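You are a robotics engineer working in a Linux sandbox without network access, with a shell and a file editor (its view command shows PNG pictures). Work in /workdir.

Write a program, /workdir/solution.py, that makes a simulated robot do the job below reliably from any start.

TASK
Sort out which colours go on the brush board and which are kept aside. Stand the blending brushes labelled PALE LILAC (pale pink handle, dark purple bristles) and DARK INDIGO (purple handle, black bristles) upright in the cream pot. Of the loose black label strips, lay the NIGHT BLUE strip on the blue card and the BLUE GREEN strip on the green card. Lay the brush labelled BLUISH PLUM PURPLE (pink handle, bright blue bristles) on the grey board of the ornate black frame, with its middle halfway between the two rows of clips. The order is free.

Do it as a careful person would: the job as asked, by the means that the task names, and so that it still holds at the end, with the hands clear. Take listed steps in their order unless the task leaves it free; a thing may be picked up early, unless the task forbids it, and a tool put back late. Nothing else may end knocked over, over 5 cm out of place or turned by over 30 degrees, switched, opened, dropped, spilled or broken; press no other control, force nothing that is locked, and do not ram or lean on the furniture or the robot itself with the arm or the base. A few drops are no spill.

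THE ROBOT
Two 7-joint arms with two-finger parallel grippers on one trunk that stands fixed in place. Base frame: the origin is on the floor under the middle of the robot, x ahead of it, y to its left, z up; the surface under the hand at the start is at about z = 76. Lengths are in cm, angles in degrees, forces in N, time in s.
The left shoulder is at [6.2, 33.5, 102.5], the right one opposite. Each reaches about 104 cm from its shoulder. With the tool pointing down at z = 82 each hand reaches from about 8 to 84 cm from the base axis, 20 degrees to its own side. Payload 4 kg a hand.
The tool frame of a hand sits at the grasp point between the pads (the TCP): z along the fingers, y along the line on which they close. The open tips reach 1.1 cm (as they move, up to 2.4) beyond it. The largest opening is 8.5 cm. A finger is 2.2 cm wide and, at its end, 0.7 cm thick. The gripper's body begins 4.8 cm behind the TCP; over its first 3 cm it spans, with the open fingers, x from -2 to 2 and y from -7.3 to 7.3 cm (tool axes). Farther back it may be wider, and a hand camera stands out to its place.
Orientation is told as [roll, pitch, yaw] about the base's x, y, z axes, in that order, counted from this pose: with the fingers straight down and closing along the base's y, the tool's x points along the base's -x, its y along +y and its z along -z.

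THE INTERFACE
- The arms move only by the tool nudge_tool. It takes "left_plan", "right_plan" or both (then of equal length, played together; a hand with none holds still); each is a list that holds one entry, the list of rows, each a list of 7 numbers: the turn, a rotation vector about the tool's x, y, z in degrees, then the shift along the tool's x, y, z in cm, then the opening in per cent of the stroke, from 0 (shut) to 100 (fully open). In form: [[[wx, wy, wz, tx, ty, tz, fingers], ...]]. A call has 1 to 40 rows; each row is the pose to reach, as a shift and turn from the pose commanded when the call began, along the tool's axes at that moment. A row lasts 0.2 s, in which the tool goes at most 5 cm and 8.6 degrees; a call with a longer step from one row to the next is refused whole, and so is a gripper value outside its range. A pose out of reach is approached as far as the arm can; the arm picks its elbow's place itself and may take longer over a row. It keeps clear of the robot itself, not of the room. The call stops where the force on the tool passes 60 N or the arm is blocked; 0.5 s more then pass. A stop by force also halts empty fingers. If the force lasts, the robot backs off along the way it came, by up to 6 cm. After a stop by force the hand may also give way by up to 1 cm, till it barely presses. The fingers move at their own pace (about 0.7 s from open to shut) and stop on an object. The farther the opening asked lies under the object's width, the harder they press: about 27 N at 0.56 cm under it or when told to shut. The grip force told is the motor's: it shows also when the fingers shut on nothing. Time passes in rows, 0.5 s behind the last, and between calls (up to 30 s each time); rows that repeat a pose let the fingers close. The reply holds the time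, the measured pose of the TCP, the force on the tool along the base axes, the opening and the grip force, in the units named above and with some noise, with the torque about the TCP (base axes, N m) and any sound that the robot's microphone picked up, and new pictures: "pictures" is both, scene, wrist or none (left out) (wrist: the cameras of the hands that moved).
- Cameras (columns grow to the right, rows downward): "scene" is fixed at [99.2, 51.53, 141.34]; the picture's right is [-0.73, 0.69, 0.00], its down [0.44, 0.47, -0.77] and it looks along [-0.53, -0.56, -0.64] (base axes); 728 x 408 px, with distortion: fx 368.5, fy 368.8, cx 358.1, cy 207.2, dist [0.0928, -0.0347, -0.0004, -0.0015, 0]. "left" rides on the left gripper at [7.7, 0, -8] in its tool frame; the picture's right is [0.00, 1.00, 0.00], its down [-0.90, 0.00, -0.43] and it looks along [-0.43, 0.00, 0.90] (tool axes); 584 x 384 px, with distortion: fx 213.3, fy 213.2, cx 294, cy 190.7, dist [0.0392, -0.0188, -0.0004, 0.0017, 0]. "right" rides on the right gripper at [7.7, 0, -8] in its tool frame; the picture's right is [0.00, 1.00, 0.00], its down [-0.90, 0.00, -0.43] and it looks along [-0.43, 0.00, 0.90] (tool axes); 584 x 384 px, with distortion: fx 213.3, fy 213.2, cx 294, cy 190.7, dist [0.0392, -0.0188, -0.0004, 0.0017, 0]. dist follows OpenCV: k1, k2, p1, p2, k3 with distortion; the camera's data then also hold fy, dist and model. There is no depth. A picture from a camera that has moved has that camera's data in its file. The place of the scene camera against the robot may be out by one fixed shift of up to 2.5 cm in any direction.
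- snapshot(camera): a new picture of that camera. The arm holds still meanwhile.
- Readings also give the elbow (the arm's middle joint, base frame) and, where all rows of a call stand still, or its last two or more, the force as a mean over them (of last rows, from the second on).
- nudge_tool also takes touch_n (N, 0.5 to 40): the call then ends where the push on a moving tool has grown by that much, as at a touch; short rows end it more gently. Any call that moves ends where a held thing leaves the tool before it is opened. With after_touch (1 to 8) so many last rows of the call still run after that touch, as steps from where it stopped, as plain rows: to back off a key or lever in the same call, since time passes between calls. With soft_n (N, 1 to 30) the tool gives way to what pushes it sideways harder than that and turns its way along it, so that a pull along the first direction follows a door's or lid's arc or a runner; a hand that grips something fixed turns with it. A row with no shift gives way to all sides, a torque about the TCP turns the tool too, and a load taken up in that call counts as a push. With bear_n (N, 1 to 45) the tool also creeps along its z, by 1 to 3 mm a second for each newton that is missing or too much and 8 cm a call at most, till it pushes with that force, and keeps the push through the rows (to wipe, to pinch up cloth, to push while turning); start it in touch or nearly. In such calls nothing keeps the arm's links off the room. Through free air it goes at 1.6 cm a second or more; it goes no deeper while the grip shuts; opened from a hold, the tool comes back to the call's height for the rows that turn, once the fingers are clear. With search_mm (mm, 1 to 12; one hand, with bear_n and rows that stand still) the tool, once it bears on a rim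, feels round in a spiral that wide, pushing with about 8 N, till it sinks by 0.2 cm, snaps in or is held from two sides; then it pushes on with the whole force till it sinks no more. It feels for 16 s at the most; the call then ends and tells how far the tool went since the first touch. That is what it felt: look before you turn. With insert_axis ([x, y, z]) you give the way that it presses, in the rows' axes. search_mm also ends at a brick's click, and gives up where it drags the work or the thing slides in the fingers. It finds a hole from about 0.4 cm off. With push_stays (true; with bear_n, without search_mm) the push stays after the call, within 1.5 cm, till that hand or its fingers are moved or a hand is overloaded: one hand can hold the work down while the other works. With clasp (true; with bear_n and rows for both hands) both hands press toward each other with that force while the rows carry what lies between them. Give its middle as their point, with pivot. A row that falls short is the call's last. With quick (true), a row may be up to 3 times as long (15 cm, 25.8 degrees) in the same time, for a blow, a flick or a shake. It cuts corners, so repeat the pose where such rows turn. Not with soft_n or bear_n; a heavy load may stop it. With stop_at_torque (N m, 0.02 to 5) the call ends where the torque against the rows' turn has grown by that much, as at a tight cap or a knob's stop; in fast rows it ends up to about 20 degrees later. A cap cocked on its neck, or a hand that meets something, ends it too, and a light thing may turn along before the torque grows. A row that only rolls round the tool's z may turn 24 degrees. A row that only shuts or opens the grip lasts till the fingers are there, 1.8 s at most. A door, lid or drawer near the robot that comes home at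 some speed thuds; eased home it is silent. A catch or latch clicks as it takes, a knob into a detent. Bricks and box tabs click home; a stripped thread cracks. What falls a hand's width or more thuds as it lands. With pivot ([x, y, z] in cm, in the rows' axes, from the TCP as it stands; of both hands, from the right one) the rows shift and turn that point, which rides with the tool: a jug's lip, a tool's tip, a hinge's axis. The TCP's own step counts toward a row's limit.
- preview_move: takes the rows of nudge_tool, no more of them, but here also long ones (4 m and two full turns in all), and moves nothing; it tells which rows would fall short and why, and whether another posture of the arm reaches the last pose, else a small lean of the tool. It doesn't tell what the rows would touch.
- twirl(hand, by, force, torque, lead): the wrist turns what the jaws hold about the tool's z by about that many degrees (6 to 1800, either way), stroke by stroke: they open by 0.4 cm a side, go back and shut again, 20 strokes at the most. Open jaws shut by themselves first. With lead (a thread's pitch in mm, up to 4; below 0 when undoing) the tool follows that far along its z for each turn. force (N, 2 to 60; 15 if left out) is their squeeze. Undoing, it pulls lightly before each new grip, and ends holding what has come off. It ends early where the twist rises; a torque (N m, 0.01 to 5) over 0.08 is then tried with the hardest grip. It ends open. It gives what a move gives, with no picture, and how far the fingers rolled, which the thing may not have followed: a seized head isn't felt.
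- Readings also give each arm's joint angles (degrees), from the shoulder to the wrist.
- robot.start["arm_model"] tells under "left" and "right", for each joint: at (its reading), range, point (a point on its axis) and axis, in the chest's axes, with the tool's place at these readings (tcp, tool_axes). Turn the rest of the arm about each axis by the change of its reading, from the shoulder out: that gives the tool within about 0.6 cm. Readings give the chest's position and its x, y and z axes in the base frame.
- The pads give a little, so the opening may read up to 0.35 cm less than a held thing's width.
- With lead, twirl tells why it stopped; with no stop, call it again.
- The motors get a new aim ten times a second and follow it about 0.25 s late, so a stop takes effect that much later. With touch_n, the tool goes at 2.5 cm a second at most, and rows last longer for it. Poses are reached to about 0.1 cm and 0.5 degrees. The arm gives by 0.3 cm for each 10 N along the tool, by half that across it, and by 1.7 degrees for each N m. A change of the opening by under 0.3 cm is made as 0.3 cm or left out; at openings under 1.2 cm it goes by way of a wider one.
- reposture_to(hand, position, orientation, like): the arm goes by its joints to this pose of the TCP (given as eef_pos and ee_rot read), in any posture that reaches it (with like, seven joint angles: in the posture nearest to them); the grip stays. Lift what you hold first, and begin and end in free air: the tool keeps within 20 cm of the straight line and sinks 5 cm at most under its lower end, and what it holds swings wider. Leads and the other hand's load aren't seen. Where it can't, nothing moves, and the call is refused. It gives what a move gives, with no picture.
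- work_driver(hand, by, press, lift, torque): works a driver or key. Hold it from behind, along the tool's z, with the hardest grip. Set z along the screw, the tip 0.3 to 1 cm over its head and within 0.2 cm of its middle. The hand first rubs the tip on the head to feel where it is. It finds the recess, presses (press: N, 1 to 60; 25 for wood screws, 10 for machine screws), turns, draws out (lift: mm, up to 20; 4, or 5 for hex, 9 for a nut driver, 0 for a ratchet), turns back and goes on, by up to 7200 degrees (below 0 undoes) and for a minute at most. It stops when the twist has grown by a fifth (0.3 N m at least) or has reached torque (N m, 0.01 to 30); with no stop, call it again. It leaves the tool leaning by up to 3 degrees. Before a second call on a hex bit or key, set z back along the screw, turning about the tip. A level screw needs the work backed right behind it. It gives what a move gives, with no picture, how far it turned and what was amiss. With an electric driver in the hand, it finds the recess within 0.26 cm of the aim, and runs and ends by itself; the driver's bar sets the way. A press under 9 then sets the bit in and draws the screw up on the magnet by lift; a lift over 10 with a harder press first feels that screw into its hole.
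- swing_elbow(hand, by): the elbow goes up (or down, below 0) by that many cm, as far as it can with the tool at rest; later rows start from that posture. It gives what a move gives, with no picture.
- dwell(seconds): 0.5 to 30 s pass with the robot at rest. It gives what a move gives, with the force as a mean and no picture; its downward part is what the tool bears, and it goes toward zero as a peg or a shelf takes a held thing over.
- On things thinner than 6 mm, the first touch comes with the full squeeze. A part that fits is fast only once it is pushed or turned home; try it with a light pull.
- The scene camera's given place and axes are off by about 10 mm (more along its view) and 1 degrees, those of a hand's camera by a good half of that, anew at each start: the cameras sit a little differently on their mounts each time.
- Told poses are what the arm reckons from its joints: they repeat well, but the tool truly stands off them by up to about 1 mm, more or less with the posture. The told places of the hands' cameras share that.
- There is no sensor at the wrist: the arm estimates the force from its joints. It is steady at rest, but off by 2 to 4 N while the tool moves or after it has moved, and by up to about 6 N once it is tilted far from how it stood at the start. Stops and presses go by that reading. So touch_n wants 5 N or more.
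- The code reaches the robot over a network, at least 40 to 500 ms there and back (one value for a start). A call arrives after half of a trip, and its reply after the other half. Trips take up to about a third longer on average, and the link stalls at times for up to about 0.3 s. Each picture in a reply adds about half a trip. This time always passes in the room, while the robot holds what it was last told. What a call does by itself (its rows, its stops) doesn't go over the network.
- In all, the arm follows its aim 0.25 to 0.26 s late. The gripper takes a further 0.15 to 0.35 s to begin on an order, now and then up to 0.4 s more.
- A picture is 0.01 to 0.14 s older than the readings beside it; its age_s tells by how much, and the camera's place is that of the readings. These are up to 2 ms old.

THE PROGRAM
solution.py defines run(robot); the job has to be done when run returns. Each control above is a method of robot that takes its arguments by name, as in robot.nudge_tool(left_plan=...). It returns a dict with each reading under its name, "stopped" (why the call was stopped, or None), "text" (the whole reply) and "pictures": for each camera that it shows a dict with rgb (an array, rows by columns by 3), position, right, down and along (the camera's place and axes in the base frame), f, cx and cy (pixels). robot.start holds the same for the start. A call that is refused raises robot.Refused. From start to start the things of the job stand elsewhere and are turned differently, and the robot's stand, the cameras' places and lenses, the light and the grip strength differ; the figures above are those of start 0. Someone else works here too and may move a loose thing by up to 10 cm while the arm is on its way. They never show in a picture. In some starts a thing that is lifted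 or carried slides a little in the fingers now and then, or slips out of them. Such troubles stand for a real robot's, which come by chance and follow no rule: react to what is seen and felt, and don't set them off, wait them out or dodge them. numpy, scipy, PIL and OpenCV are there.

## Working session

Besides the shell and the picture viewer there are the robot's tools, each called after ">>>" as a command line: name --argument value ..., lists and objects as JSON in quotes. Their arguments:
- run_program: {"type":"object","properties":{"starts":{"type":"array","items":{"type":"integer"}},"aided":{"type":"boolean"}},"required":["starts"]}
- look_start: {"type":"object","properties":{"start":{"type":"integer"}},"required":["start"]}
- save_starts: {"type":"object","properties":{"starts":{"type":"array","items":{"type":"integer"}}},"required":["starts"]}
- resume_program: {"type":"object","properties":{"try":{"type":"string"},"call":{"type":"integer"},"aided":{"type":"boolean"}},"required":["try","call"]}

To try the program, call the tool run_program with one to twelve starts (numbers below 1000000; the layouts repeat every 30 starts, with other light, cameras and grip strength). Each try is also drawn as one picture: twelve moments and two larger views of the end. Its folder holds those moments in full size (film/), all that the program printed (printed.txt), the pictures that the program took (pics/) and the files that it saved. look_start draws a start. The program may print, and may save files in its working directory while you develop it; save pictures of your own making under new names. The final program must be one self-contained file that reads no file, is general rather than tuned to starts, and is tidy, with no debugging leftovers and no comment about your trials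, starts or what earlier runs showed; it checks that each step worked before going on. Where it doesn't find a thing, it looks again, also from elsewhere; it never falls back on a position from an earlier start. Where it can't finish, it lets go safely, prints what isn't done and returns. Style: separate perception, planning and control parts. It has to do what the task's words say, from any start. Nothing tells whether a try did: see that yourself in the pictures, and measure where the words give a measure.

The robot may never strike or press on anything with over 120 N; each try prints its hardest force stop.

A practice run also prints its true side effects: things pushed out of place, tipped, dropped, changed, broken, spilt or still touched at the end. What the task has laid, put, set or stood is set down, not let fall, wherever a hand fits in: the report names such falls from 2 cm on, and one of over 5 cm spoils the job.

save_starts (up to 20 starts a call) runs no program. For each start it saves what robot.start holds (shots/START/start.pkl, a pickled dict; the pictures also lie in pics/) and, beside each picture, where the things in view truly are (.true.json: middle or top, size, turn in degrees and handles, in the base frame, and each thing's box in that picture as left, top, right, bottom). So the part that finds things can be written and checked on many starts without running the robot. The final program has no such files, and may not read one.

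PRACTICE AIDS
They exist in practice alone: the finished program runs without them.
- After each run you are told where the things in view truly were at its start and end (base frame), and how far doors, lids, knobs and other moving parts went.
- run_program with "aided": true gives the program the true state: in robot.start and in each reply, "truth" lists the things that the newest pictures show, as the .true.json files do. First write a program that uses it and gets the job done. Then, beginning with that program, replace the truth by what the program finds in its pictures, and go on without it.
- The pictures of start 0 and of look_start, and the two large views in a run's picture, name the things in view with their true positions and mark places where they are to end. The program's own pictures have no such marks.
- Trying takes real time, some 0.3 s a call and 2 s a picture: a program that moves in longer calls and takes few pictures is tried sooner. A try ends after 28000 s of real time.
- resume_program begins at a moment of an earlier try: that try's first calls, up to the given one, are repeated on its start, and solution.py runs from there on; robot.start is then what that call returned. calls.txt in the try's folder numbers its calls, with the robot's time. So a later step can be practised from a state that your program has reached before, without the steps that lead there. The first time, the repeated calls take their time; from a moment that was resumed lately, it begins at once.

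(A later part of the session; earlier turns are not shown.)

```bash
cd /workdir && wc -l src/*.py && cat src/a_head.py src/b_geom.py src/c_view.py
```

```text
   18 src/a_head.py
  101 src/b_geom.py
  164 src/c_view.py
  417 src/d_things.py
  154 src/e_scene.py
   99 src/g_kin.py
  343 src/h_plan.py
  231 src/m_control.py
  373 src/p_job.py
 1900 total
"""Sort blending brushes and label strips with a two-armed robot.

Parts: geometry, perception (pictures to things), planning (things to poses),
control (poses to robot calls) and the job, which ties them together.
Lengths are in cm and angles in degrees, in the base frame unless said otherwise.
"""
import contextlib
import functools
import itertools
import warnings
from dataclasses import dataclass, replace
from typing import Callable

import cv2
import numpy as np
from scipy import ndimage, optimize, spatial
from scipy.spatial.transform import Rotation

# ======================================================================
# Geometry
# ======================================================================

TABLE_Z = 76.0
WORK_AREA = ((14.0, -62.0), (104.0, 62.0))
UP = np.array([0.0, 0.0, 1.0])
TOOL_DOWN = np.diag([-1.0, 1.0, -1.0])
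FULL_OPENING = 8.5
FINGER_WIDTH = 2.2
FINGER_THICKNESS = 0.7


def unit(v):
    return np.asarray(v, float) / np.linalg.norm(v, axis=-1, keepdims=True)


def turn(axis, degrees):
    return cv2.Rodrigues(np.asarray(axis, float) * np.radians(degrees))[0]


def heading(degrees):
    return np.array([np.cos(np.radians(degrees)), np.sin(np.radians(degrees)), 0.0])


def bearing(v):
    return float(np.degrees(np.arctan2(v[1], v[0])))


def wrap(degrees):
    return (degrees + 180.0) % 360.0 - 180.0


def at_height(point, z):
    return np.array([point[0], point[1], z], float)


def ground_distance(a, b):
    return float(np.hypot(a[0] - b[0], a[1] - b[1]))


def tool_axes(facing, pitch=0.0):
    """Fingers down, the camera towards `facing`, the fingers pitched that way too."""
    return turn(UP, facing - 180.0) @ turn([0, 1, 0], pitch) @ TOOL_DOWN


def tip_reach(opening):
    """How far the fingertips, which swing on links, stand beyond the TCP."""
    return float(np.sqrt(5.7 ** 2 - ((opening - 1.2) / 2) ** 2) - 3.3)


@dataclass(eq=False)
class Pose:
    p: np.ndarray
    R: np.ndarray

    def __matmul__(self, other):
        return Pose(self.p + self.R @ other.p, self.R @ other.R)

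    def inverse(self):
        return Pose(-self.R.T @ self.p, self.R.T)

    def to_base(self, points):
        return np.asarray(points, float) @ self.R.T + self.p

    def to_local(self, points):
        return (np.asarray(points, float) - self.p) @ self.R

    def shifted(self, by):
        return Pose(self.p + by, self.R)

    def raised(self, by):
        return self.shifted(by * UP)

    def backed(self, by):
        return self.shifted(-by * self.R[:, 2])

    def at_height(self, z):
        return Pose(at_height(self.p, z), self.R)

    def pointed(self, along):
        """The pose turned by the least angle that lays its z along a nearby direction."""
        axis = np.cross(self.R[:, 2], unit(along))
        return Pose(self.p, Rotation.from_quat([*axis, 1.0 + self.R[:, 2] @ unit(along)]).as_matrix() @ self.R)

    def turn_to(self, other):
        return Rotation.from_matrix(self.R.T @ other.R).as_rotvec(degrees=True)

    def gap_to(self, other):
        return np.linalg.norm(other.p - self.p), np.linalg.norm(self.turn_to(other))

    def towards(self, other, share):
        step = Rotation.from_rotvec(share * self.turn_to(other), degrees=True).as_matrix()
        return Pose(self.p + share * (other.p - self.p), self.R @ step)


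def pose_with(local_point, at, axes):
    """The tool pose with these axes that brings a point riding with the tool to `at`."""
    return Pose(np.asarray(at, float) - axes @ np.asarray(local_point, float), axes)


# ======================================================================
# Perception: cameras
# ======================================================================

CAMERA_ON_TOOL = np.array([7.7, 0.0, -8.0])


def disc(radius):
    size = 2 * int(round(radius)) + 1
    return cv2.getStructuringElement(cv2.MORPH_ELLIPSE, (size, size))


def ramp(values, zero, one):
    return np.clip((values - zero) / (one - zero), 0.0, 1.0)


def plane_points(area, z, step):
    x, y = np.meshgrid(*(np.arange(low, high, step) for low, high in zip(*area)))
    return np.stack([x, y, np.full_like(x, z)], axis=-1)


class View:
    """One picture of a hand camera; its colours are scaled so that the table is white."""

    def __init__(self, picture, tool, opening, mount, load=None):
        axes = np.column_stack([picture["right"], picture["down"], picture["along"]])
        self.told = Pose(np.array(picture["position"], float), Rotation.from_matrix(axes).as_matrix())
        self.camera = self.told @ mount
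        self.tool, self.opening = tool, opening
        self.focal = np.array([picture["f"], picture.get("fy", picture["f"])])
        self.middle = np.array([picture["cx"], picture["cy"]])
        self.dist = np.array(picture.get("dist", np.zeros(5)), float)
        rgb = np.asarray(picture["rgb"], np.float32)
        self.clear = self._clear_of_gripper(rgb.shape[:2], load)
        pixels = rgb[self.clear > 0]
        pale = pixels[np.ptp(pixels, axis=1) <= 0.25 * pixels.max(axis=1)]
        pale = pale if len(pale) else pixels
        bright = pale[pale[:, 0] >= np.percentile(pale[:, 0], 50)]
        unclipped = bright[bright.max(axis=1) <= max(250, np.percentile(bright.max(axis=1), 20))]
        self.rgb = rgb / np.maximum(np.median(unclipped, axis=0), 1.0)

    def _clear_of_gripper(self, shape, load):
        inner, tip = self.opening / 2, tip_reach(self.opening)
        boxes = [[(-1.5, 1.5), (inner - 0.5, inner + 1.3), (tip - 4.5, tip + 0.4)],
                 [(-1.6, 1.6), (inner - 0.5, inner + 2.0), (tip - 5.5, tip - 1.8)],
                 [(-2.3, 2.1), (inner - 1.5, 8.0), (-7.0, tip - 4.7)]]
        parts = [np.array(list(itertools.product(*box))) * [1, side, 1] for box in boxes for side in (1, -1)]
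        clear = np.ones(shape, np.float32)
        for part in parts + ([] if load is None else [load]):
            outline = self.project(self.tool.to_base(part), clip=False)
            cv2.fillConvexPoly(clear, cv2.convexHull(outline.astype(np.int32)), 0.0)
        clear[int(0.85 * shape[0]):] = 0.0
        return clear

    def project(self, points, clip=True):
        local = self.camera.to_local(points)
        depth = np.maximum(local[..., 2], 1e-3)
        x, y = local[..., 0] / depth, local[..., 1] / depth
        k1, k2, p1, p2, k3 = self.dist
        beyond = x * x + y * y > 2.9
        r2 = np.minimum(x * x + y * y, 2.9)
        radial = 1 + r2 * (k1 + r2 * (k2 + r2 * k3))
        bent = np.stack([x * radial + 2 * p1 * x * y + p2 * (r2 + 2 * x * x),
                         y * radial + p1 * (r2 + 2 * y * y) + 2 * p2 * x * y], axis=-1)
        pixels = bent * self.focal + self.middle
        return np.where(beyond[..., None] & clip, -100.0, pixels)

    def rays(self, pixels):
        bent = (np.reshape(pixels, (-1, 1, 2)) - self.middle) / self.focal
        until = (cv2.TERM_CRITERIA_COUNT, 30, 0)
        flat = cv2.undistortPointsIter(bent, np.eye(3), self.dist, None, None, until)[:, 0]
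        return unit(np.c_[flat, np.ones(len(flat))] @ self.camera.R.T)

    def sample(self, points):
        """Colours at an array of points (two leading axes), and which of them are seen."""
        pixels = self.project(points).astype(np.float32)
        colours = cv2.remap(self.rgb, pixels, None, cv2.INTER_CUBIC, borderMode=cv2.BORDER_REPLICATE)
        return colours, cv2.remap(self.clear, pixels, None, cv2.INTER_LINEAR) > 0.99

    def sees(self, points):
        return bool(self.sample(np.reshape(points, (1, -1, 3)))[1].all())

    def footprint(self, z):
        """The part of the work area, at height z, that the picture shows steeply enough."""
        rows, columns = self.clear.shape
        rays = self.rays(np.array(list(itertools.product(np.linspace(0, columns, 9), np.linspace(0, 0.85 * rows, 7)))))
        spots = self.camera.p + rays * (self.camera.p[2] - z) / np.maximum(-rays[:, 2:], 0.48)
        spots = np.clip(spots[:, :2], *WORK_AREA)
        return spots.min(axis=0) - 1.0, spots.max(axis=0) + 1.0


class TopView:
    """A view redrawn on a level plane: columns run along x, rows along y."""

    def __init__(self, view, z, step, area=None):
        area = view.footprint(z) if area is None else area
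        self.origin, self.z, self.step = np.array(area[0], float), z, step
        self.points = plane_points(area, z, step)
        self.rgb, self.seen = view.sample(self.points)
        self.grey = self.rgb.mean(axis=2)

    def to_base(self, cells):
        flat = self.origin + np.asarray(cells, float) * self.step
        return np.concatenate([flat, np.full(flat.shape[:-1] + (1,), self.z)], axis=-1)

    def blobs(self, mask, least_area, whole=True):
        """The cells (column, row) of each patch of the mask; with `whole`, of those seen all round."""
        labels, _ = ndimage.label(mask & self.seen)
        edge = ndimage.binary_dilation(~self.seen, iterations=2, border_value=1)
        cut = set(np.unique(labels[edge])) if whole else ()
        for label, box in enumerate(ndimage.find_objects(labels), 1):
            rows, columns = np.nonzero(labels[box] == label)
            if label not in cut and len(rows) * self.step ** 2 >= least_area:
                yield np.c_[columns + box[1].start, rows + box[0].start]


def matched_pixels(first, second, step=0.12, patch=10, search=22):
    """Pixels of the same corners in two views."""
    tops = [TopView(view, TABLE_Z + 0.5, step, WORK_AREA) for view in (first, second)]
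    greys = [cv2.GaussianBlur(top.grey, (0, 0), 0.8) for top in tops]
    usable = ndimage.minimum_filter(tops[0].seen & tops[1].seen, 2 * patch + 9)
    wide = patch + search
    usable &= np.pad(np.ones(np.array(usable.shape) - 2 * wide, bool), wide)
    corners = cv2.goodFeaturesToTrack(greys[0], 150, 0.03, 8, mask=usable.astype(np.uint8), blockSize=7)
    pairs = []
    for x, y in ([] if corners is None else corners[:, 0].astype(int)):
        likeness = cv2.matchTemplate(greys[1][y - wide:y + wide + 1, x - wide:x + wide + 1],
                                     greys[0][y - patch:y + patch + 1, x - patch:x + patch + 1],
                                     cv2.TM_CCOEFF_NORMED)
        _, peak, _, (u, v) = cv2.minMaxLoc(likeness)
        if peak > 0.88 and 0 < u < 2 * search and 0 < v < 2 * search:
            fine = [(c - a) / (2 * max(2 * b - a - c, 1e-6))
                    for a, b, c in (likeness[v, u - 1:u + 2], likeness[v - 1:v + 2, u])]
            there = np.array([x + u - search, y + v - search]) + fine
            pairs.append([first.project(tops[0].to_base((x, y))), second.project(tops[1].to_base(there))])
    return np.reshape(pairs, (-1, 2, 2))


def fit_mount(views):
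    """The camera's true pose against its told one: rays to one corner have to meet."""
    bundles = []
    for first, second in itertools.combinations(views, 2):
        if np.linalg.norm(first.told.p - second.told.p) > 4.0:
            pairs = matched_pixels(first, second)
            if len(pairs):
                bundles.append([(view.told, view.rays(pairs[:, k]) @ view.camera.R)
                                for k, view in enumerate((first, second))])

    def mount_of(x):
        return Pose(x[:3], Rotation.from_rotvec(x[3:], degrees=True).as_matrix())

    def misses(x):
        mount, found = mount_of(x), [0.02 * x]
        for (told_a, rays_a), (told_b, rays_b) in bundles:
            a, b = told_a @ mount, told_b @ mount
            found.append(unit(np.cross(rays_a @ a.R.T, rays_b @ b.R.T)) @ (a.p - b.p))
        return np.concatenate(found)

    x = np.zeros(6)
    for scale in (0.3, 0.04):
        x = optimize.least_squares(misses, x, loss="cauchy", f_scale=scale).x
    return mount_of(x)
```

```bash
cd /workdir && cat src/d_things.py
```

```text
# ======================================================================
# Perception: things
# ======================================================================


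@dataclass(frozen=True)
class Colour:
    """Ranges of hue, saturation and value."""

    hue: tuple
    saturation: tuple
    value: tuple

    def covers(self, rgb):
        hue, saturation, value = np.moveaxis(cv2.cvtColor(np.float32(rgb), cv2.COLOR_RGB2HSV), -1, 0)
        return (((hue - self.hue[0]) % 360 <= self.hue[1] - self.hue[0])
                & (saturation >= self.saturation[0]) & (saturation <= self.saturation[1])
                & (value >= self.value[0]) & (value <= self.value[1]))


PINK = Colour((285, 335), (0.08, 0.45), (0.45, 2.0))
PURPLE = Colour((240, 285), (0.2, 1.0), (0.25, 2.0))
DARK_PURPLE = Colour((285, 345), (0.28, 0.8), (0.15, 0.6))
BLACK = Colour((0, 360), (0.0, 0.45), (0.0, 0.38))
BRIGHT_BLUE = Colour((205, 230), (0.55, 1.0), (0.4, 1.2))
CARD_BLUE = Colour((185, 213), (0.08, 0.35), (0.45, 1.4))
CARD_GREEN = Colour((85, 135), (0.11, 0.45), (0.4, 1.3))
SHADED_CREAM = Colour((25, 80), (0.05, 0.27), (0.1, 0.75))
TABLE_WHITE = Colour((0, 360), (0.0, 0.08), (0.62, 2.0))

BRUSH_LENGTH = 14.9
HANDLE_OUTLINE = np.array([  # place along the brush from its middle, and half the width there
    [-7.45, -7.15, -6.45, -5.45, -4.15, -2.95, -1.95, -0.95, 0.05, 1.55, 3.55],
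    [0.1, 0.42, 0.68, 0.87, 0.95, 0.88, 0.73, 0.53, 0.4, 0.3, 0.3]])
HANDLE_HEIGHT = 0.5
FOOT = np.array([-BRUSH_LENGTH / 2, 0.0, HANDLE_HEIGHT])
NECK = np.array([2.0, 0.0, HANDLE_HEIGHT])
HEAD = np.array([5.6, 0.0, 1.5])
STRIP_WIDTH = 0.9
STRIP_Z = TABLE_Z + 0.12
LETTER_HEIGHT = 0.47
LETTER_PITCH = 0.415
POT_RADIUS = 4.45
POT_WALL = 0.35
RIM_Z = TABLE_Z + 10.0
POT_FLOOR_Z = TABLE_Z + 0.6
BOARD_Z = TABLE_Z + 0.9


@dataclass(eq=False)
class Thing:
    """Something seen: its middle, the bearing of its length, and how well it matched."""

    middle: np.ndarray
    direction: float
    size: tuple
    score: float = 0.0

    @property
    def pose(self):
        return Pose(self.middle, turn(UP, self.direction))

    def corners(self, margin=0.0):
        half = np.array([*self.size, 0.0]) / 2 + [margin, margin, 0.0]
        return self.pose.to_base(half * [[1, 1, 0], [-1, 1, 0], [-1, -1, 0], [1, -1, 0]])

    def depth_of(self, points):
        """How far the points lie inside the outline; below zero, outside it."""
        return (np.array(self.size) / 2 - np.abs(self.pose.to_local(points)[..., :2])).min(axis=-1)

    def adjusted(self, along=0.0, across=0.0, degrees=0.0):
        return replace(self, middle=self.pose.to_base([along, across, 0.0]), direction=self.direction + degrees)


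@dataclass(eq=False)
class Board(Thing):
    """The grey board; the lane is the part between its two rows of clips, and runs along them."""

    lane: Thing = None


def coincide(first, second, within):
    """Whether two sightings have their ends in the same places, either way round."""
    turned = abs(np.sin(np.radians(first.direction - second.direction))) * first.size[0] / 2
    return max(ground_distance(first.middle, second.middle), turned) < within


def is_same(first, second):
    return first.size[1] == second.size[1] and coincide(first, second, 1.2)


def is_strip(thing):
    return thing.size[1] == STRIP_WIDTH


def grid(half_length, half_width, step, z=0.0):
    x, y = np.meshgrid(*(step * np.arange(-round(h / step), round(h / step) + 1) for h in (half_length, half_width)))
    return np.stack([x, y, np.full_like(x, z)], axis=-1)


def peaks(top, response, least, apart):
    """The cells (row, column) where the response peaks, the strongest first."""
    highest = ndimage.maximum_filter(response, 2 * int(apart / top.step) + 1)
    cells = np.argwhere((response >= highest) & (response > least))
    return sorted(map(tuple, cells), key=lambda cell: -response[cell])


def pattern_peaks(top, image, pattern, radius, directions, least):
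    """Middles and directions at which a pattern of weights fits the top view's image."""
    offsets = grid(radius, radius, top.step)
    best, best_direction = np.zeros_like(image), np.zeros_like(image)
    for direction in directions:
        response = cv2.filter2D(image, -1, pattern(offsets @ turn(UP, direction)), borderType=cv2.BORDER_CONSTANT)
        best_direction[response > best] = direction
        np.maximum(best, response, out=best)
    return [(top.points[cell], float(best_direction[cell])) for cell in peaks(top, best, least, 0.6)[:40]]


def balanced(inside, outside):
    return np.float32(inside / inside.sum() - outside / outside.sum())


def refined(thing, rate):
    """The thing shifted and turned a little, to where it rates best."""
    simplex = np.vstack([np.zeros(3), np.diag([0.3, 0.15, 2.0])])
    best = optimize.minimize(lambda x: -rate(thing.adjusted(*x)), simplex[0], method="Nelder-Mead",
                             bounds=[(-1.5, 1.5), (-1.5, 1.5), (-10, 10)],
                             options={"initial_simplex": simplex, "xatol": 0.02, "fatol": 1e-3})
    return replace(thing.adjusted(*best.x), score=-best.fun)


def distinct(things, margin):
    """The things, best first, without those whose middle lies on a better one."""
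    kept = []
    for thing in sorted(things, key=lambda thing: -thing.score):
        if all(other.depth_of(thing.middle) < margin for other in kept):
            kept.append(thing)
    return kept


def best_of(things):
    return max(things, key=lambda thing: thing.score, default=None)


# ---------------------------------------------------------------- brushes

def handle_tint(rgb):
    """How pink or purple the colours are, from 0 to 1."""
    return ramp(np.minimum(rgb[..., 2], (rgb[..., 0] + rgb[..., 2]) / 2) - rgb[..., 1], 0.04, 0.14)


def handle_pattern(points):
    along, across = points[..., 0], np.abs(points[..., 1])
    beyond = np.maximum(across - np.interp(along, *HANDLE_OUTLINE), FOOT[0] - along)
    label = (across < 0.5) & (along > -7.1) & (along < -0.2)
    weight = (along < 3.3) * np.where(along > -0.5, 2.0, 1.0)
    return balanced(ramp(beyond, 0.1, -0.1) * ~label * weight, ramp(np.abs(beyond - 0.4), 0.35, 0.15) * weight ** 2)


@functools.lru_cache(maxsize=None)
def find_handles(view, floor):
    """All brushes with a pink or purple handle, taken to lie at the height `floor`."""
    points = grid(8.4, 1.8, 0.1, HANDLE_HEIGHT)
    weights = handle_pattern(points)
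    points, weights = points[weights != 0][None], weights[weights != 0]

    def rate(brush):
        colours, seen = view.sample(brush.pose.to_base(points))
        return float(np.sum(weights * handle_tint(colours) * seen))

    top = TopView(view, floor + HANDLE_HEIGHT, 0.2)
    rough = pattern_peaks(top, handle_tint(top.rgb) * top.seen, handle_pattern, 8.4, range(0, 360, 4), 0.25)
    rough = [Thing(at_height(middle, floor), direction, (BRUSH_LENGTH, 2.6)) for middle, direction in rough]
    fitted = [refined(brush, rate) for brush in rough]
    return [brush for brush in distinct(fitted, 0.3)
            if brush.score > 0.3 and view.sees(brush.pose.to_base(np.linspace(FOOT, HEAD, 8)))]


def has_handle(view, brush, colour):
    colours, _ = view.sample(brush.pose.to_base(grid(5.0, 0.4, 0.1, HANDLE_HEIGHT) - [2.0, 0.0, 0.0]))
    tint = handle_tint(colours)
    return np.sum(tint * colour.covers(colours)) > 0.5 * np.sum(tint)


def bristle_share(view, brush, colour):
    colours, _ = view.sample(brush.pose.to_base(grid(1.3, 0.9, 0.1) + HEAD))
    return float(colour.covers(colours).mean())


def find_brush(view, floor, handle, bristles):
    return best_of(replace(brush, score=brush.score * share) for brush in find_handles(view, floor)
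                   if has_handle(view, brush, handle) and (share := bristle_share(view, brush, bristles)) > 0.35)


def brush_is_there(view, brush, bristles):
    """Whether neck and bristles show where they should, for a view in which the fingers hide the rest."""
    neck = handle_tint(view.sample(brush.pose.to_base(grid(1.0, 0.3, 0.1) + NECK))[0])
    return neck.mean() > 0.25 and bristle_share(view, brush, bristles) > 0.4


# ---------------------------------------------------------------- strips

def strip_pattern(points):
    along, beyond = np.abs(points[..., 0]) < 2.8, np.abs(points[..., 1]) - STRIP_WIDTH / 2
    return balanced(ramp(beyond, 0.05, -0.1) * along, ramp(np.abs(beyond - 0.3), 0.3, 0.15) * along)


def measure_strip(view, strip):
    """The strip fitted to its long edges and its ends, or None if it is no loose black strip."""
    edges = np.array([[(x, y, 0.0) for x in np.linspace(-2.6, 2.6, 40)] for y in (-0.54, 0.54, -0.36, 0.36)])

    def edge_contrast(fit):
        grey = view.sample(fit.pose.to_base(edges))[0].mean(axis=(1, 2))
        return float(grey[:2].mean() - grey[2:].mean())

    strip, step = refined(strip, edge_contrast), 0.025
    points = grid(7.0, 0.33, step)
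    profile = ndimage.gaussian_filter1d(view.sample(strip.pose.to_base(points))[0].mean(axis=2).min(axis=0), 2)
    beside = view.sample(strip.pose.to_base(edges[:2] * [1.0, 1.35, 1.0]))[0]
    ground, centre = np.median(beside.mean(axis=2)), len(profile) // 2
    black = np.median(profile[centre - 80:centre + 80])
    plain = (beside.mean(axis=2) > 0.55) & (np.ptp(beside, axis=2) < 0.26) & (handle_tint(beside) < 0.1)
    if black > 0.72 * ground or plain.mean() < 0.6:
        return None
    runs, _ = ndimage.label(ndimage.binary_closing(profile < (ground + black) / 2, iterations=4))
    if not runs[centre]:
        return None
    slope, ends = np.gradient(profile), []
    for cell, sign in zip(np.flatnonzero(runs == runs[centre])[[0, -1]], (-1, 1)):
        near = slice(max(cell - 8, 0), cell + 9)
        ends.append(np.average(points[0, near, 0], weights=np.maximum(sign * slope[near], 1e-6) ** 2))
    strip = replace(strip.adjusted(along=np.mean(ends)), size=(ends[1] - ends[0], STRIP_WIDTH))
    colour = view.sample(strip.pose.to_base(grid(2.0, 0.3, 0.1)))[0].mean(axis=(0, 1))
    return strip if 4.5 < strip.size[0] < 9.5 and np.ptp(colour) < 0.16 and view.sees(strip.corners(0.2)) else None


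@functools.lru_cache(maxsize=None)
def find_strips(view):
    """All loose black strips, whatever they read."""
    top = TopView(view, STRIP_Z, 0.15)
    ground = cv2.morphologyEx(top.grey, cv2.MORPH_CLOSE, disc(1.2 / top.step))
    dark = ramp(top.grey / np.maximum(ground, 0.01), 0.9, 0.6) * (ground > 0.5) * top.seen
    dark *= np.ptp(top.rgb, axis=2) < 0.2
    rough = pattern_peaks(top, dark, strip_pattern, 3.2, range(0, 180, 6), 0.5)
    strips = [measure_strip(view, Thing(middle, direction, (6.0, STRIP_WIDTH))) for middle, direction in rough]
    return distinct([strip for strip in strips if strip], 0.0)


@functools.lru_cache(maxsize=None)
def lettering(text, width, step):
    """The text drawn as on a strip, and the columns that each of its words takes."""
    canvas, starts = np.zeros((160, 90 * len(text)), np.uint8), [0]
    for word in text.split():
        cv2.putText(canvas, word, (starts[-1] + 6, 120), cv2.FONT_HERSHEY_COMPLEX, 3.0, 255, 4)
        starts.append(np.flatnonzero(canvas.any(axis=0))[-1] + 12)
    x, y, w, h = cv2.boundingRect(canvas)
    size, margin = (round(width / step), round(LETTER_HEIGHT / step)), round(0.25 / step)
    ink = cv2.resize(np.float32(canvas[y:y + h, x:x + w]) / 255, size, interpolation=cv2.INTER_AREA)
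    cuts = [0, *(margin + (start - x) * size[0] // w for start in starts[1:-1]), None]
    return np.pad(ink, [(round(0.05 / step),) * 2, (margin,) * 2]), list(map(slice, cuts, cuts[1:]))


def printed_face(view, strip, step):
    """The strip's face as a grey picture, straightened where the strip curls."""
    points = grid(strip.size[0] / 2 - 0.3, 0.36, step)

    def grey(across):
        return view.sample(strip.pose.to_base(points + [0.0, across, 0.0]))[0].mean(axis=2)

    fit = ndimage.gaussian_filter1d(grey(0.56) + grey(-0.56) - grey(0.36) - grey(-0.36), 0.2 / step, axis=1)
    along, across = points[0, :, 0], points[:, 0, 1]
    points[..., 1] += np.polyval(np.polyfit(along, across[fit.argmax(axis=0)], 2), along)
    return grey(0.0)[::-1]


def reads_as(view, strip, text):
    """How well the worst word of the text matches the strip's print, from -1 to 1."""
    step = 0.025

    def strokes(image, blur):
        smooth = ndimage.gaussian_filter(image, blur / step, mode="nearest")
        return smooth - ndimage.gaussian_filter1d(smooth, 0.3 / step, axis=1, mode="nearest")

    printed = strokes(np.pad(printed_face(view, strip, step), [(0, 0), (12, 12)], mode="edge"), 0.025)
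    blur = 0.9 * view.camera.to_local(strip.middle)[2] / view.focal[0]
    matches = [(-1.0, -1.0)]
    for stretch, image in itertools.product(np.arange(0.94, 1.065, 0.012), (printed, cv2.flip(printed, -1))):
        ink, words = lettering(text, stretch * LETTER_PITCH * len(text), step)
        if ink.shape[1] <= image.shape[1]:
            ink = strokes(ink, blur)
            _, whole, _, (x, y) = cv2.minMaxLoc(cv2.matchTemplate(image, ink, cv2.TM_CCOEFF_NORMED))
            under = image[y:y + ink.shape[0], x:x + ink.shape[1]]
            matches.append((whole, min(np.corrcoef(under[:, w].ravel(), ink[:, w].ravel())[0, 1] for w in words)))
    return float(max(matches)[1])


# ---------------------------------------------------------------- cards, pot and board

def rectangle_round(top, cells):
    middle, (length, width), direction = cv2.minAreaRect(np.float32(cells))
    if length < width:
        length, width, direction = width, length, direction + 90.0
    return Thing(top.to_base(middle), direction, (length * top.step, width * top.step), len(cells) * top.step ** 2)


def find_card(view, colour):
    top = TopView(view, TABLE_Z, 0.15)
    mask = np.uint8(colour.covers(cv2.GaussianBlur(top.rgb, (0, 0), 1.5)) & top.seen)
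    mask = cv2.morphologyEx(mask, cv2.MORPH_OPEN, disc(0.6 / top.step))
    mask = cv2.morphologyEx(mask, cv2.MORPH_CLOSE, disc(1.0 / top.step))
    cards = [rectangle_round(top, cells) for cells in top.blobs(mask > 0, 60.0)]
    return best_of(card for card in cards if card.size[0] < 20.0 and card.score > 0.75 * np.prod(card.size))


def card_is_there(view, card, colour):
    """Whether the colour ends along the card's outline, as far as that is seen."""
    points = card.pose.to_base(grid(card.size[0] / 2 + 2.0, card.size[1] / 2 + 2.0, 0.2))
    colours, seen = view.sample(points)
    coloured, depth = colour.covers(cv2.blur(colours, (3, 3))), card.depth_of(points)
    inside, outside = seen & (np.abs(depth - 1.3) < 0.7), seen & (depth < -0.6)
    return np.sum(inside & ~coloured) <= 0.2 * inside.sum() and np.sum(outside & coloured) <= 0.15 * outside.sum()


def fit_rim(view, pot):
    """The pot fitted to the inner edge of its rim; the score is the share of the edge that fits."""
    ring = np.array([heading(angle) for angle in range(0, 360, 4)])
    radii = POT_RADIUS - POT_WALL + np.arange(-0.7, 0.7, 0.025)
    colours, seen = view.sample(pot.middle + radii[:, None, None] * ring)
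    slopes = ndimage.gaussian_filter1d(colours.mean(axis=2), 3, axis=0, order=1, mode="nearest") / 0.025
    edges, sharp = radii[slopes.argmax(axis=0)], (slopes.max(axis=0) > 0.3) & seen.all(axis=0)

    def misses(x):
        return np.r_[(ring[:, :2] @ x[:2] + POT_RADIUS - POT_WALL + x[2] - edges)[sharp], x[2]]

    x = np.zeros(3)
    for scale in (0.2, 0.04):
        x = optimize.least_squares(misses, x, loss="cauchy", f_scale=scale).x
    return replace(pot, middle=pot.middle + x * [1, 1, 0], score=np.sum(np.abs(misses(x)) < 0.1) / len(ring))


@functools.lru_cache(maxsize=None)
def find_pot(view):
    """The pot, with the middle of its rim."""
    top = TopView(view, RIM_Z, 0.15)
    cream = np.float32(SHADED_CREAM.covers(cv2.GaussianBlur(top.rgb, (0, 0), 1.5)) & top.seen)
    radius = np.linalg.norm(grid(5.0, 5.0, top.step), axis=2) - (POT_RADIUS - POT_WALL)
    filled = cv2.filter2D(cream, -1, np.float32(radius < 0) / np.sum(radius < 0))
    edged = cv2.filter2D(top.grey, -1, balanced(np.abs(radius - 0.17) < 0.17, np.abs(radius + 0.25) < 0.2))
    rough = [Thing(top.points[cell], 0.0, (2 * POT_RADIUS,) * 2)
             for cell in peaks(top, edged * (filled > 0.25), 0.06, 1.0)[:4]]
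    pot = best_of(fit_rim(view, pot) for pot in rough)
    return pot if pot and pot.score > 0.55 else None


def leaning_axes(towards, lean):
    """Axes of a brush on its foot that leans the way its bristles face."""
    return turn(UP, towards + 180.0) @ turn([0, 1, 0], -90.0 - lean)


def standing_pose(pot, towards, lean):
    """The pose of a brush that stands on the pot's floor with its neck at the rim."""
    foot_radius = POT_RADIUS - POT_WALL - 0.55 - (RIM_Z - POT_FLOOR_Z) * np.tan(np.radians(lean))
    foot = at_height(pot.middle, POT_FLOOR_Z) + foot_radius * heading(towards)
    return pose_with(FOOT, foot, leaning_axes(towards, lean))


def find_standing_brush(view, pot, handle):
    """The rough pose of a brush whose handle comes up from inside the pot and over its rim, or None."""
    top = TopView(view, RIM_Z, 0.1, (pot.middle[:2] - 9.0, pot.middle[:2] + 9.0))
    shaded = replace(handle, saturation=(0.17, 1.0), value=(0.1, 2.0))
    for cells in sorted(top.blobs(shaded.covers(cv2.blur(top.rgb, (3, 3))), 2.0, whole=False), key=len, reverse=True):
        offsets = top.to_base(cells) - pot.middle
        radii = np.linalg.norm(offsets, axis=1)
        if np.sum(radii < POT_RADIUS - 0.7) * top.step ** 2 > 0.6 and radii.max() > POT_RADIUS - POT_WALL:
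            towards = bearing(offsets[radii > radii.max() - 2.0].mean(axis=0))
            foot = np.percentile(offsets @ heading(towards), 1)
            return standing_pose(pot, towards, np.interp(foot, [-1.7, 1.7], [32.0, 5.0]))
    return None


def find_lane(view, board):
    step = 0.1
    points = grid(board.size[0] / 2 - 1.5, board.size[1] / 2 - 1.5, step)
    colours, seen = view.sample(board.pose.to_base(points))
    grey = np.uint8(np.clip(150 * cv2.GaussianBlur(colours.mean(axis=2), (0, 0), 1.0), 0, 255))
    marks = ramp(np.float32(cv2.absdiff(grey, cv2.medianBlur(grey, 51))), 8.0, 35.0) * seen
    lanes = []
    for axis, places in enumerate((points[0, :, 0], points[:, 0, 1])):
        bands = [band.sum(axis=axis) * step for band in np.array_split(marks, 5, axis=axis)]
        counts = np.median(ndimage.gaussian_filter1d(bands, 0.6 / step, mode="constant"), axis=0)
        first = np.argmax(counts)
        second = np.argmax(counts * (np.abs(places - places[first]) > 6.0))
        between = counts[min(first, second):max(first, second) + 1]
        middle = board.pose.to_base(np.eye(3)[axis] * (places[first] + places[second]) / 2)
        size = board.size[1 - axis], abs(places[first] - places[second])
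        lanes.append(Thing(at_height(middle, BOARD_Z), board.direction + 90.0 * (1 - axis), size,
                           counts[second] - 2 * np.median(between)))
    return best_of(lane for lane in lanes if lane.score > 0.2)


def find_board(view):
    """The biggest patch that the black frame runs round, if it has two rows of clips."""
    top = TopView(view, BOARD_Z + 0.6, 0.2)
    black = cv2.morphologyEx(np.uint8(top.grey < 0.4) & top.seen, cv2.MORPH_CLOSE, disc(0.6 / top.step))
    black = cv2.morphologyEx(black, cv2.MORPH_OPEN, disc(0.9 / top.step))
    patches = [rectangle_round(top, cells) for cells in top.blobs(black == 0, 400.0, whole=False)]

    def framed(patch):
        corners = patch.corners(1.0)
        colours, seen = view.sample(np.linspace(corners, np.roll(corners, 1, axis=0), 20))
        return np.mean((colours.mean(axis=2) < 0.4) & seen) > 0.55

    patch = best_of(patch for patch in patches if patch.size[0] < 50.0 and framed(patch))
    lane = patch and find_lane(view, patch)
    return lane and Board(**vars(patch), lane=lane)
```

```bash
cd /workdir && cat src/e_scene.py src/g_kin.py
```

```text
# ======================================================================
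# Perception: what is known of the scene
# ======================================================================

READING_DISTANCE = 11.5
LEGIBLE_DEPTH = 14.5
FAIR_READING = 0.48


@dataclass(frozen=True)
class Brush:
    name: str
    handle: Colour
    bristles: Colour
    look_distance = 21.0

    def find(self, view, scene):
        brush = self._find_at(view, scene, TABLE_Z)
        if brush and BOARD in scene.things and scene.things[BOARD].depth_of(brush.middle) > 0.0:
            return self._find_at(view, scene, BOARD_Z)
        return brush

    def _find_at(self, view, scene, floor):
        """By its colours; one that has fallen on its bristles, as the handle that is no other brush's."""
        brush = find_brush(view, floor, self.handle, self.bristles)
        if brush or self not in scene.handled:
            return brush
        return best_of(brush for brush in find_handles(view, floor)
                       if brush.score > 0.5 and has_handle(view, brush, self.handle) and not scene.is_other(brush, self))

    def is_there(self, view, scene):
        return brush_is_there(view, scene.things[self], self.bristles)


@dataclass(frozen=True)
class Strip:
    name: str
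    look_distance = 15.0

    def find(self, view, scene):
        """Only where it is known to lie: anywhere else it has to be read first."""
        known = scene.things.get(self)
        return known and best_of(strip for strip in find_strips(view)
                                 if coincide(strip, known, 1.4) and abs(strip.size[0] - known.size[0]) < 0.5)

    def is_there(self, view, scene):
        strip = self.find(view, scene)
        return bool(strip) and coincide(strip, scene.things[self], 0.7)


@dataclass(frozen=True)
class Card:
    name: str
    colour: Colour
    look_distance = 28.0

    def find(self, view, scene):
        return find_card(view, self.colour)

    def is_there(self, view, scene):
        return card_is_there(view, scene.things[self], self.colour)


@dataclass(frozen=True)
class Landmark:
    name: str
    finder: Callable
    look_distance: float

    def find(self, view, scene):
        return self.finder(view)


POT = Landmark("cream pot", find_pot, 20.0)
BOARD = Landmark("grey board", find_board, 36.0)


class Scene:
    """The latest sighting of each item, the other brushes and strips, and where the table is bare."""

    STEP = 0.25

    def __init__(self):
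        self.things = {}
        self.standing = {}
        self.handled = set()
        self.bystanders = []
        self.unread = []
        self.readings = []
        self.cells = plane_points(WORK_AREA, TABLE_Z, self.STEP)
        self.bare = np.zeros(self.cells.shape[:2], bool)

    def note(self, item, thing):
        if item is POT and POT in self.things:
            shift = thing.middle - self.things[POT].middle
            self.standing = {brush: pose.shifted(shift) for brush, pose in self.standing.items()}
        self.things[item] = thing
        self.bystanders = [other for other in self.bystanders if not is_same(thing, other)]

    def note_moved(self, item, pose):
        thing = self.things[item]
        self.things[item] = replace(thing, middle=at_height(pose.p, thing.middle[2]), direction=bearing(pose.R[:, 0]))

    def note_view(self, view):
        """Keep track of what the hands must stay clear of."""
        if view.camera.p[2] > RIM_Z + 10.0 and (pot := find_pot(view)):
            if POT not in self.things or ground_distance(pot.middle, self.things[POT].middle) > 1.0:
                self.note(POT, pot)
        top, rays = TopView(view, TABLE_Z, self.STEP, WORK_AREA), unit(view.camera.p - self.cells)
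        shown = top.seen & (rays[..., 2] > 0.62)
        for height in np.linspace(0.0, RIM_Z - TABLE_Z, 4) if POT in self.things else ():
            passing = self.cells + rays * height / rays[..., 2:] - self.things[POT].middle
            shown &= np.linalg.norm(passing[..., :2], axis=-1) > POT_RADIUS + 0.8
        self.bare[shown] = TABLE_WHITE.covers(cv2.blur(top.rgb, (3, 3)))[shown]

    def note_survey(self, items, views):
        """Keep, for each item, what the nearest of the views that show it says."""
        for view in views:
            self.note_view(view)
            self.note_bystanders(view, find_handles(view, TABLE_Z) + find_strips(view))
        for item in items:
            sightings = [(np.linalg.norm(view.camera.p - thing.middle), thing)
                         for view in views if (thing := item.find(view, self))]
            if sightings:
                self.note(item, min(sightings, key=lambda sighting: sighting[0])[1])

    def note_bystanders(self, view, things):
        new = [thing for thing in distinct(things, 0.0)
               if unit(view.camera.p - thing.middle)[2] > 0.7 and not self.is_other(thing, None)]
        self.bystanders += new
        self.unread += filter(is_strip, new)

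    def note_readings(self, view, items):
        self.note_bystanders(view, find_strips(view))
        self.readings += [(strip, {item: reads_as(view, strip, item.name) for item in items})
                          for strip in find_strips(view) if view.camera.to_local(strip.middle)[2] < LEGIBLE_DEPTH]

    def name_strips(self):
        """Give each missing item the strip that reads best as it, over all close views of that strip."""
        ranked = []
        for strip, matches in self.readings:
            same = [other_matches for other, other_matches in self.readings if is_same(strip, other)]
            ranked += [((matches[item] + np.mean([each[item] for each in same])) / 2, item, strip) for item in matches]
        for match, item, strip in sorted(ranked, key=lambda entry: -entry[0]):
            if match > FAIR_READING and item not in self.things and strip in dict(self.readings):
                self.note(item, strip)
                self.readings = [reading for reading in self.readings if not is_same(strip, reading[0])]

    def is_other(self, thing, item):
        """Whether the thing lies just where something other than the item is known to lie."""
        known = self.bystanders + [other for key, other in self.things.items() if key != item]
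        return any(is_same(thing, other) for other in known)


# ======================================================================
# Planning
# ======================================================================


@dataclass
class Posture:
    joints: np.ndarray
    ease: float


class ArmModel:
    """Closed-form postures of a shoulder-elbow-wrist arm, with the elbow up."""

    SWIVELS = np.radians(np.arange(-30.0, 66.0, 5.0))
    STRETCH_RESERVE = 0.5
    TRUNK_CLEARANCE = 16.0
    ARM_CLEARANCE = 24.0

    def __init__(self, start, side):
        model = start["arm_model"][side]
        points = np.array(list(model["point"]) + [model["tcp"]], float)
        axes, tool = unit(model["axis"]), np.array(model["tool_axes"], float).T
        for j, reading in enumerate(model["at"]):
            undo = turn(axes[j], -reading)
            points[j + 1:] = (points[j + 1:] - points[j]) @ undo.T + points[j]
            axes[j + 1:] = axes[j + 1:] @ undo.T
            tool = undo @ tool
        self.shoulder = at_height(points[0], points[1, 2]) + start["chest position"]
        self.upper, self.fore, self.hand = np.diff(points[[1, 3, 5, 7], 2])
        self.signs = np.sign(axes[:, 1] + axes[:, 2])
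        self.tool_at_zero = tool
        self.limits = np.array(model["range"], float)
        self.limits[5, 0] = 5.0  # a straight wrist may flip over
        self.outward = np.sign(self.shoulder[1])
        self.barred = []

    def poses_at(self, joints):
        angles, frames, points = np.radians(joints * self.signs), Rotation.identity(len(joints)), self.shoulder
        for k, length in enumerate((self.upper, self.fore, self.hand)):
            frames = frames * Rotation.from_euler("ZY", angles[:, 2 * k:2 * k + 2])
            points = points + frames.apply(length * UP)
        frames = frames * Rotation.from_euler("Z", angles[:, 6:])
        return list(map(Pose, points, frames.as_matrix() @ self.tool_at_zero))

    def posture(self, pose):
        """The posture farthest from the joints' ends, or None if out of reach."""
        span = pose.p - self.hand * pose.R[:, 2] - self.shoulder
        length = np.linalg.norm(span)
        if not self.upper - self.fore < length < self.upper + self.fore - self.STRETCH_RESERVE:
            return None
        wrist, other_shoulder = self.shoulder + span, self.shoulder * [1, -1, 1]
        if np.hypot(*wrist[:2]) < self.TRUNK_CLEARANCE or ground_distance(wrist, other_shoulder) < self.ARM_CLEARANCE:
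            return None
        if any(np.all(np.less(pose.gap_to(barred), (2.0, 10.0))) for barred in self.barred):
            return None
        along = span / length
        above = unit(UP - along * along[2])
        aside = self.outward * np.cross(above, along)
        foot = (self.upper ** 2 + length ** 2 - self.fore ** 2) / (2 * length)
        ring = np.outer(np.cos(self.SWIVELS), above) + np.outer(np.sin(self.SWIVELS), aside)
        elbows = foot * along + np.sqrt(self.upper ** 2 - foot ** 2) * ring
        frames, joints = Rotation.identity(len(elbows)), []
        for link in (unit(elbows), unit(span - elbows), pose.R[:, 2].copy()):
            v = frames.apply(link, inverse=True)
            pair = np.c_[np.arctan2(v[:, 1], v[:, 0]), np.arccos(np.clip(v[:, 2], -1, 1))]
            frames = frames * Rotation.from_euler("ZY", pair)
            joints.append(pair)
        v = frames.apply(pose.R @ self.tool_at_zero[0], inverse=True)
        joints = np.degrees(np.c_[np.hstack(joints), np.arctan2(v[:, 1], v[:, 0])]) * self.signs
        room = np.minimum(joints - self.limits[:, 0], self.limits[:, 1] - joints).min(axis=1)
        ease = np.minimum(room, min(25.0, 8.0 + 3.0 * (self.upper + self.fore - length)))
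        ease -= 0.15 * np.abs(np.degrees(self.SWIVELS) - 15.0)
        ease[(room < 3.0) | (elbows[:, 2] < 0.0)] = -np.inf
        best = np.argmax(ease)
        return Posture(joints[best], ease[best]) if np.isfinite(ease[best]) else None

    def ease(self, *poses):
        """The least ease of these poses; minus infinity if one is out of reach."""
        least = np.inf
        for pose in poses:
            posture = self.posture(pose)
            if posture is None:
                return -np.inf
            least = min(least, posture.ease)
        return least

    def lifted(self, pose, by):
        """The pose raised straight up, or swung up where the arm can't do that."""
        return pose.raised(by) if self.posture(pose.raised(by)) else self.swung_up(pose, by)

    def swung_up(self, pose, by):
        """The pose turned about the shoulder till it is so much higher."""
        arm = pose.p - self.shoulder
        before, after = np.degrees(np.arcsin(np.clip((arm[2] + np.array([0.0, by])) / np.linalg.norm(arm), -1, 1)))
        swing = turn(unit(np.cross(arm, UP)), after - before)
        return Pose(self.shoulder + swing @ arm, swing @ pose.R)
```

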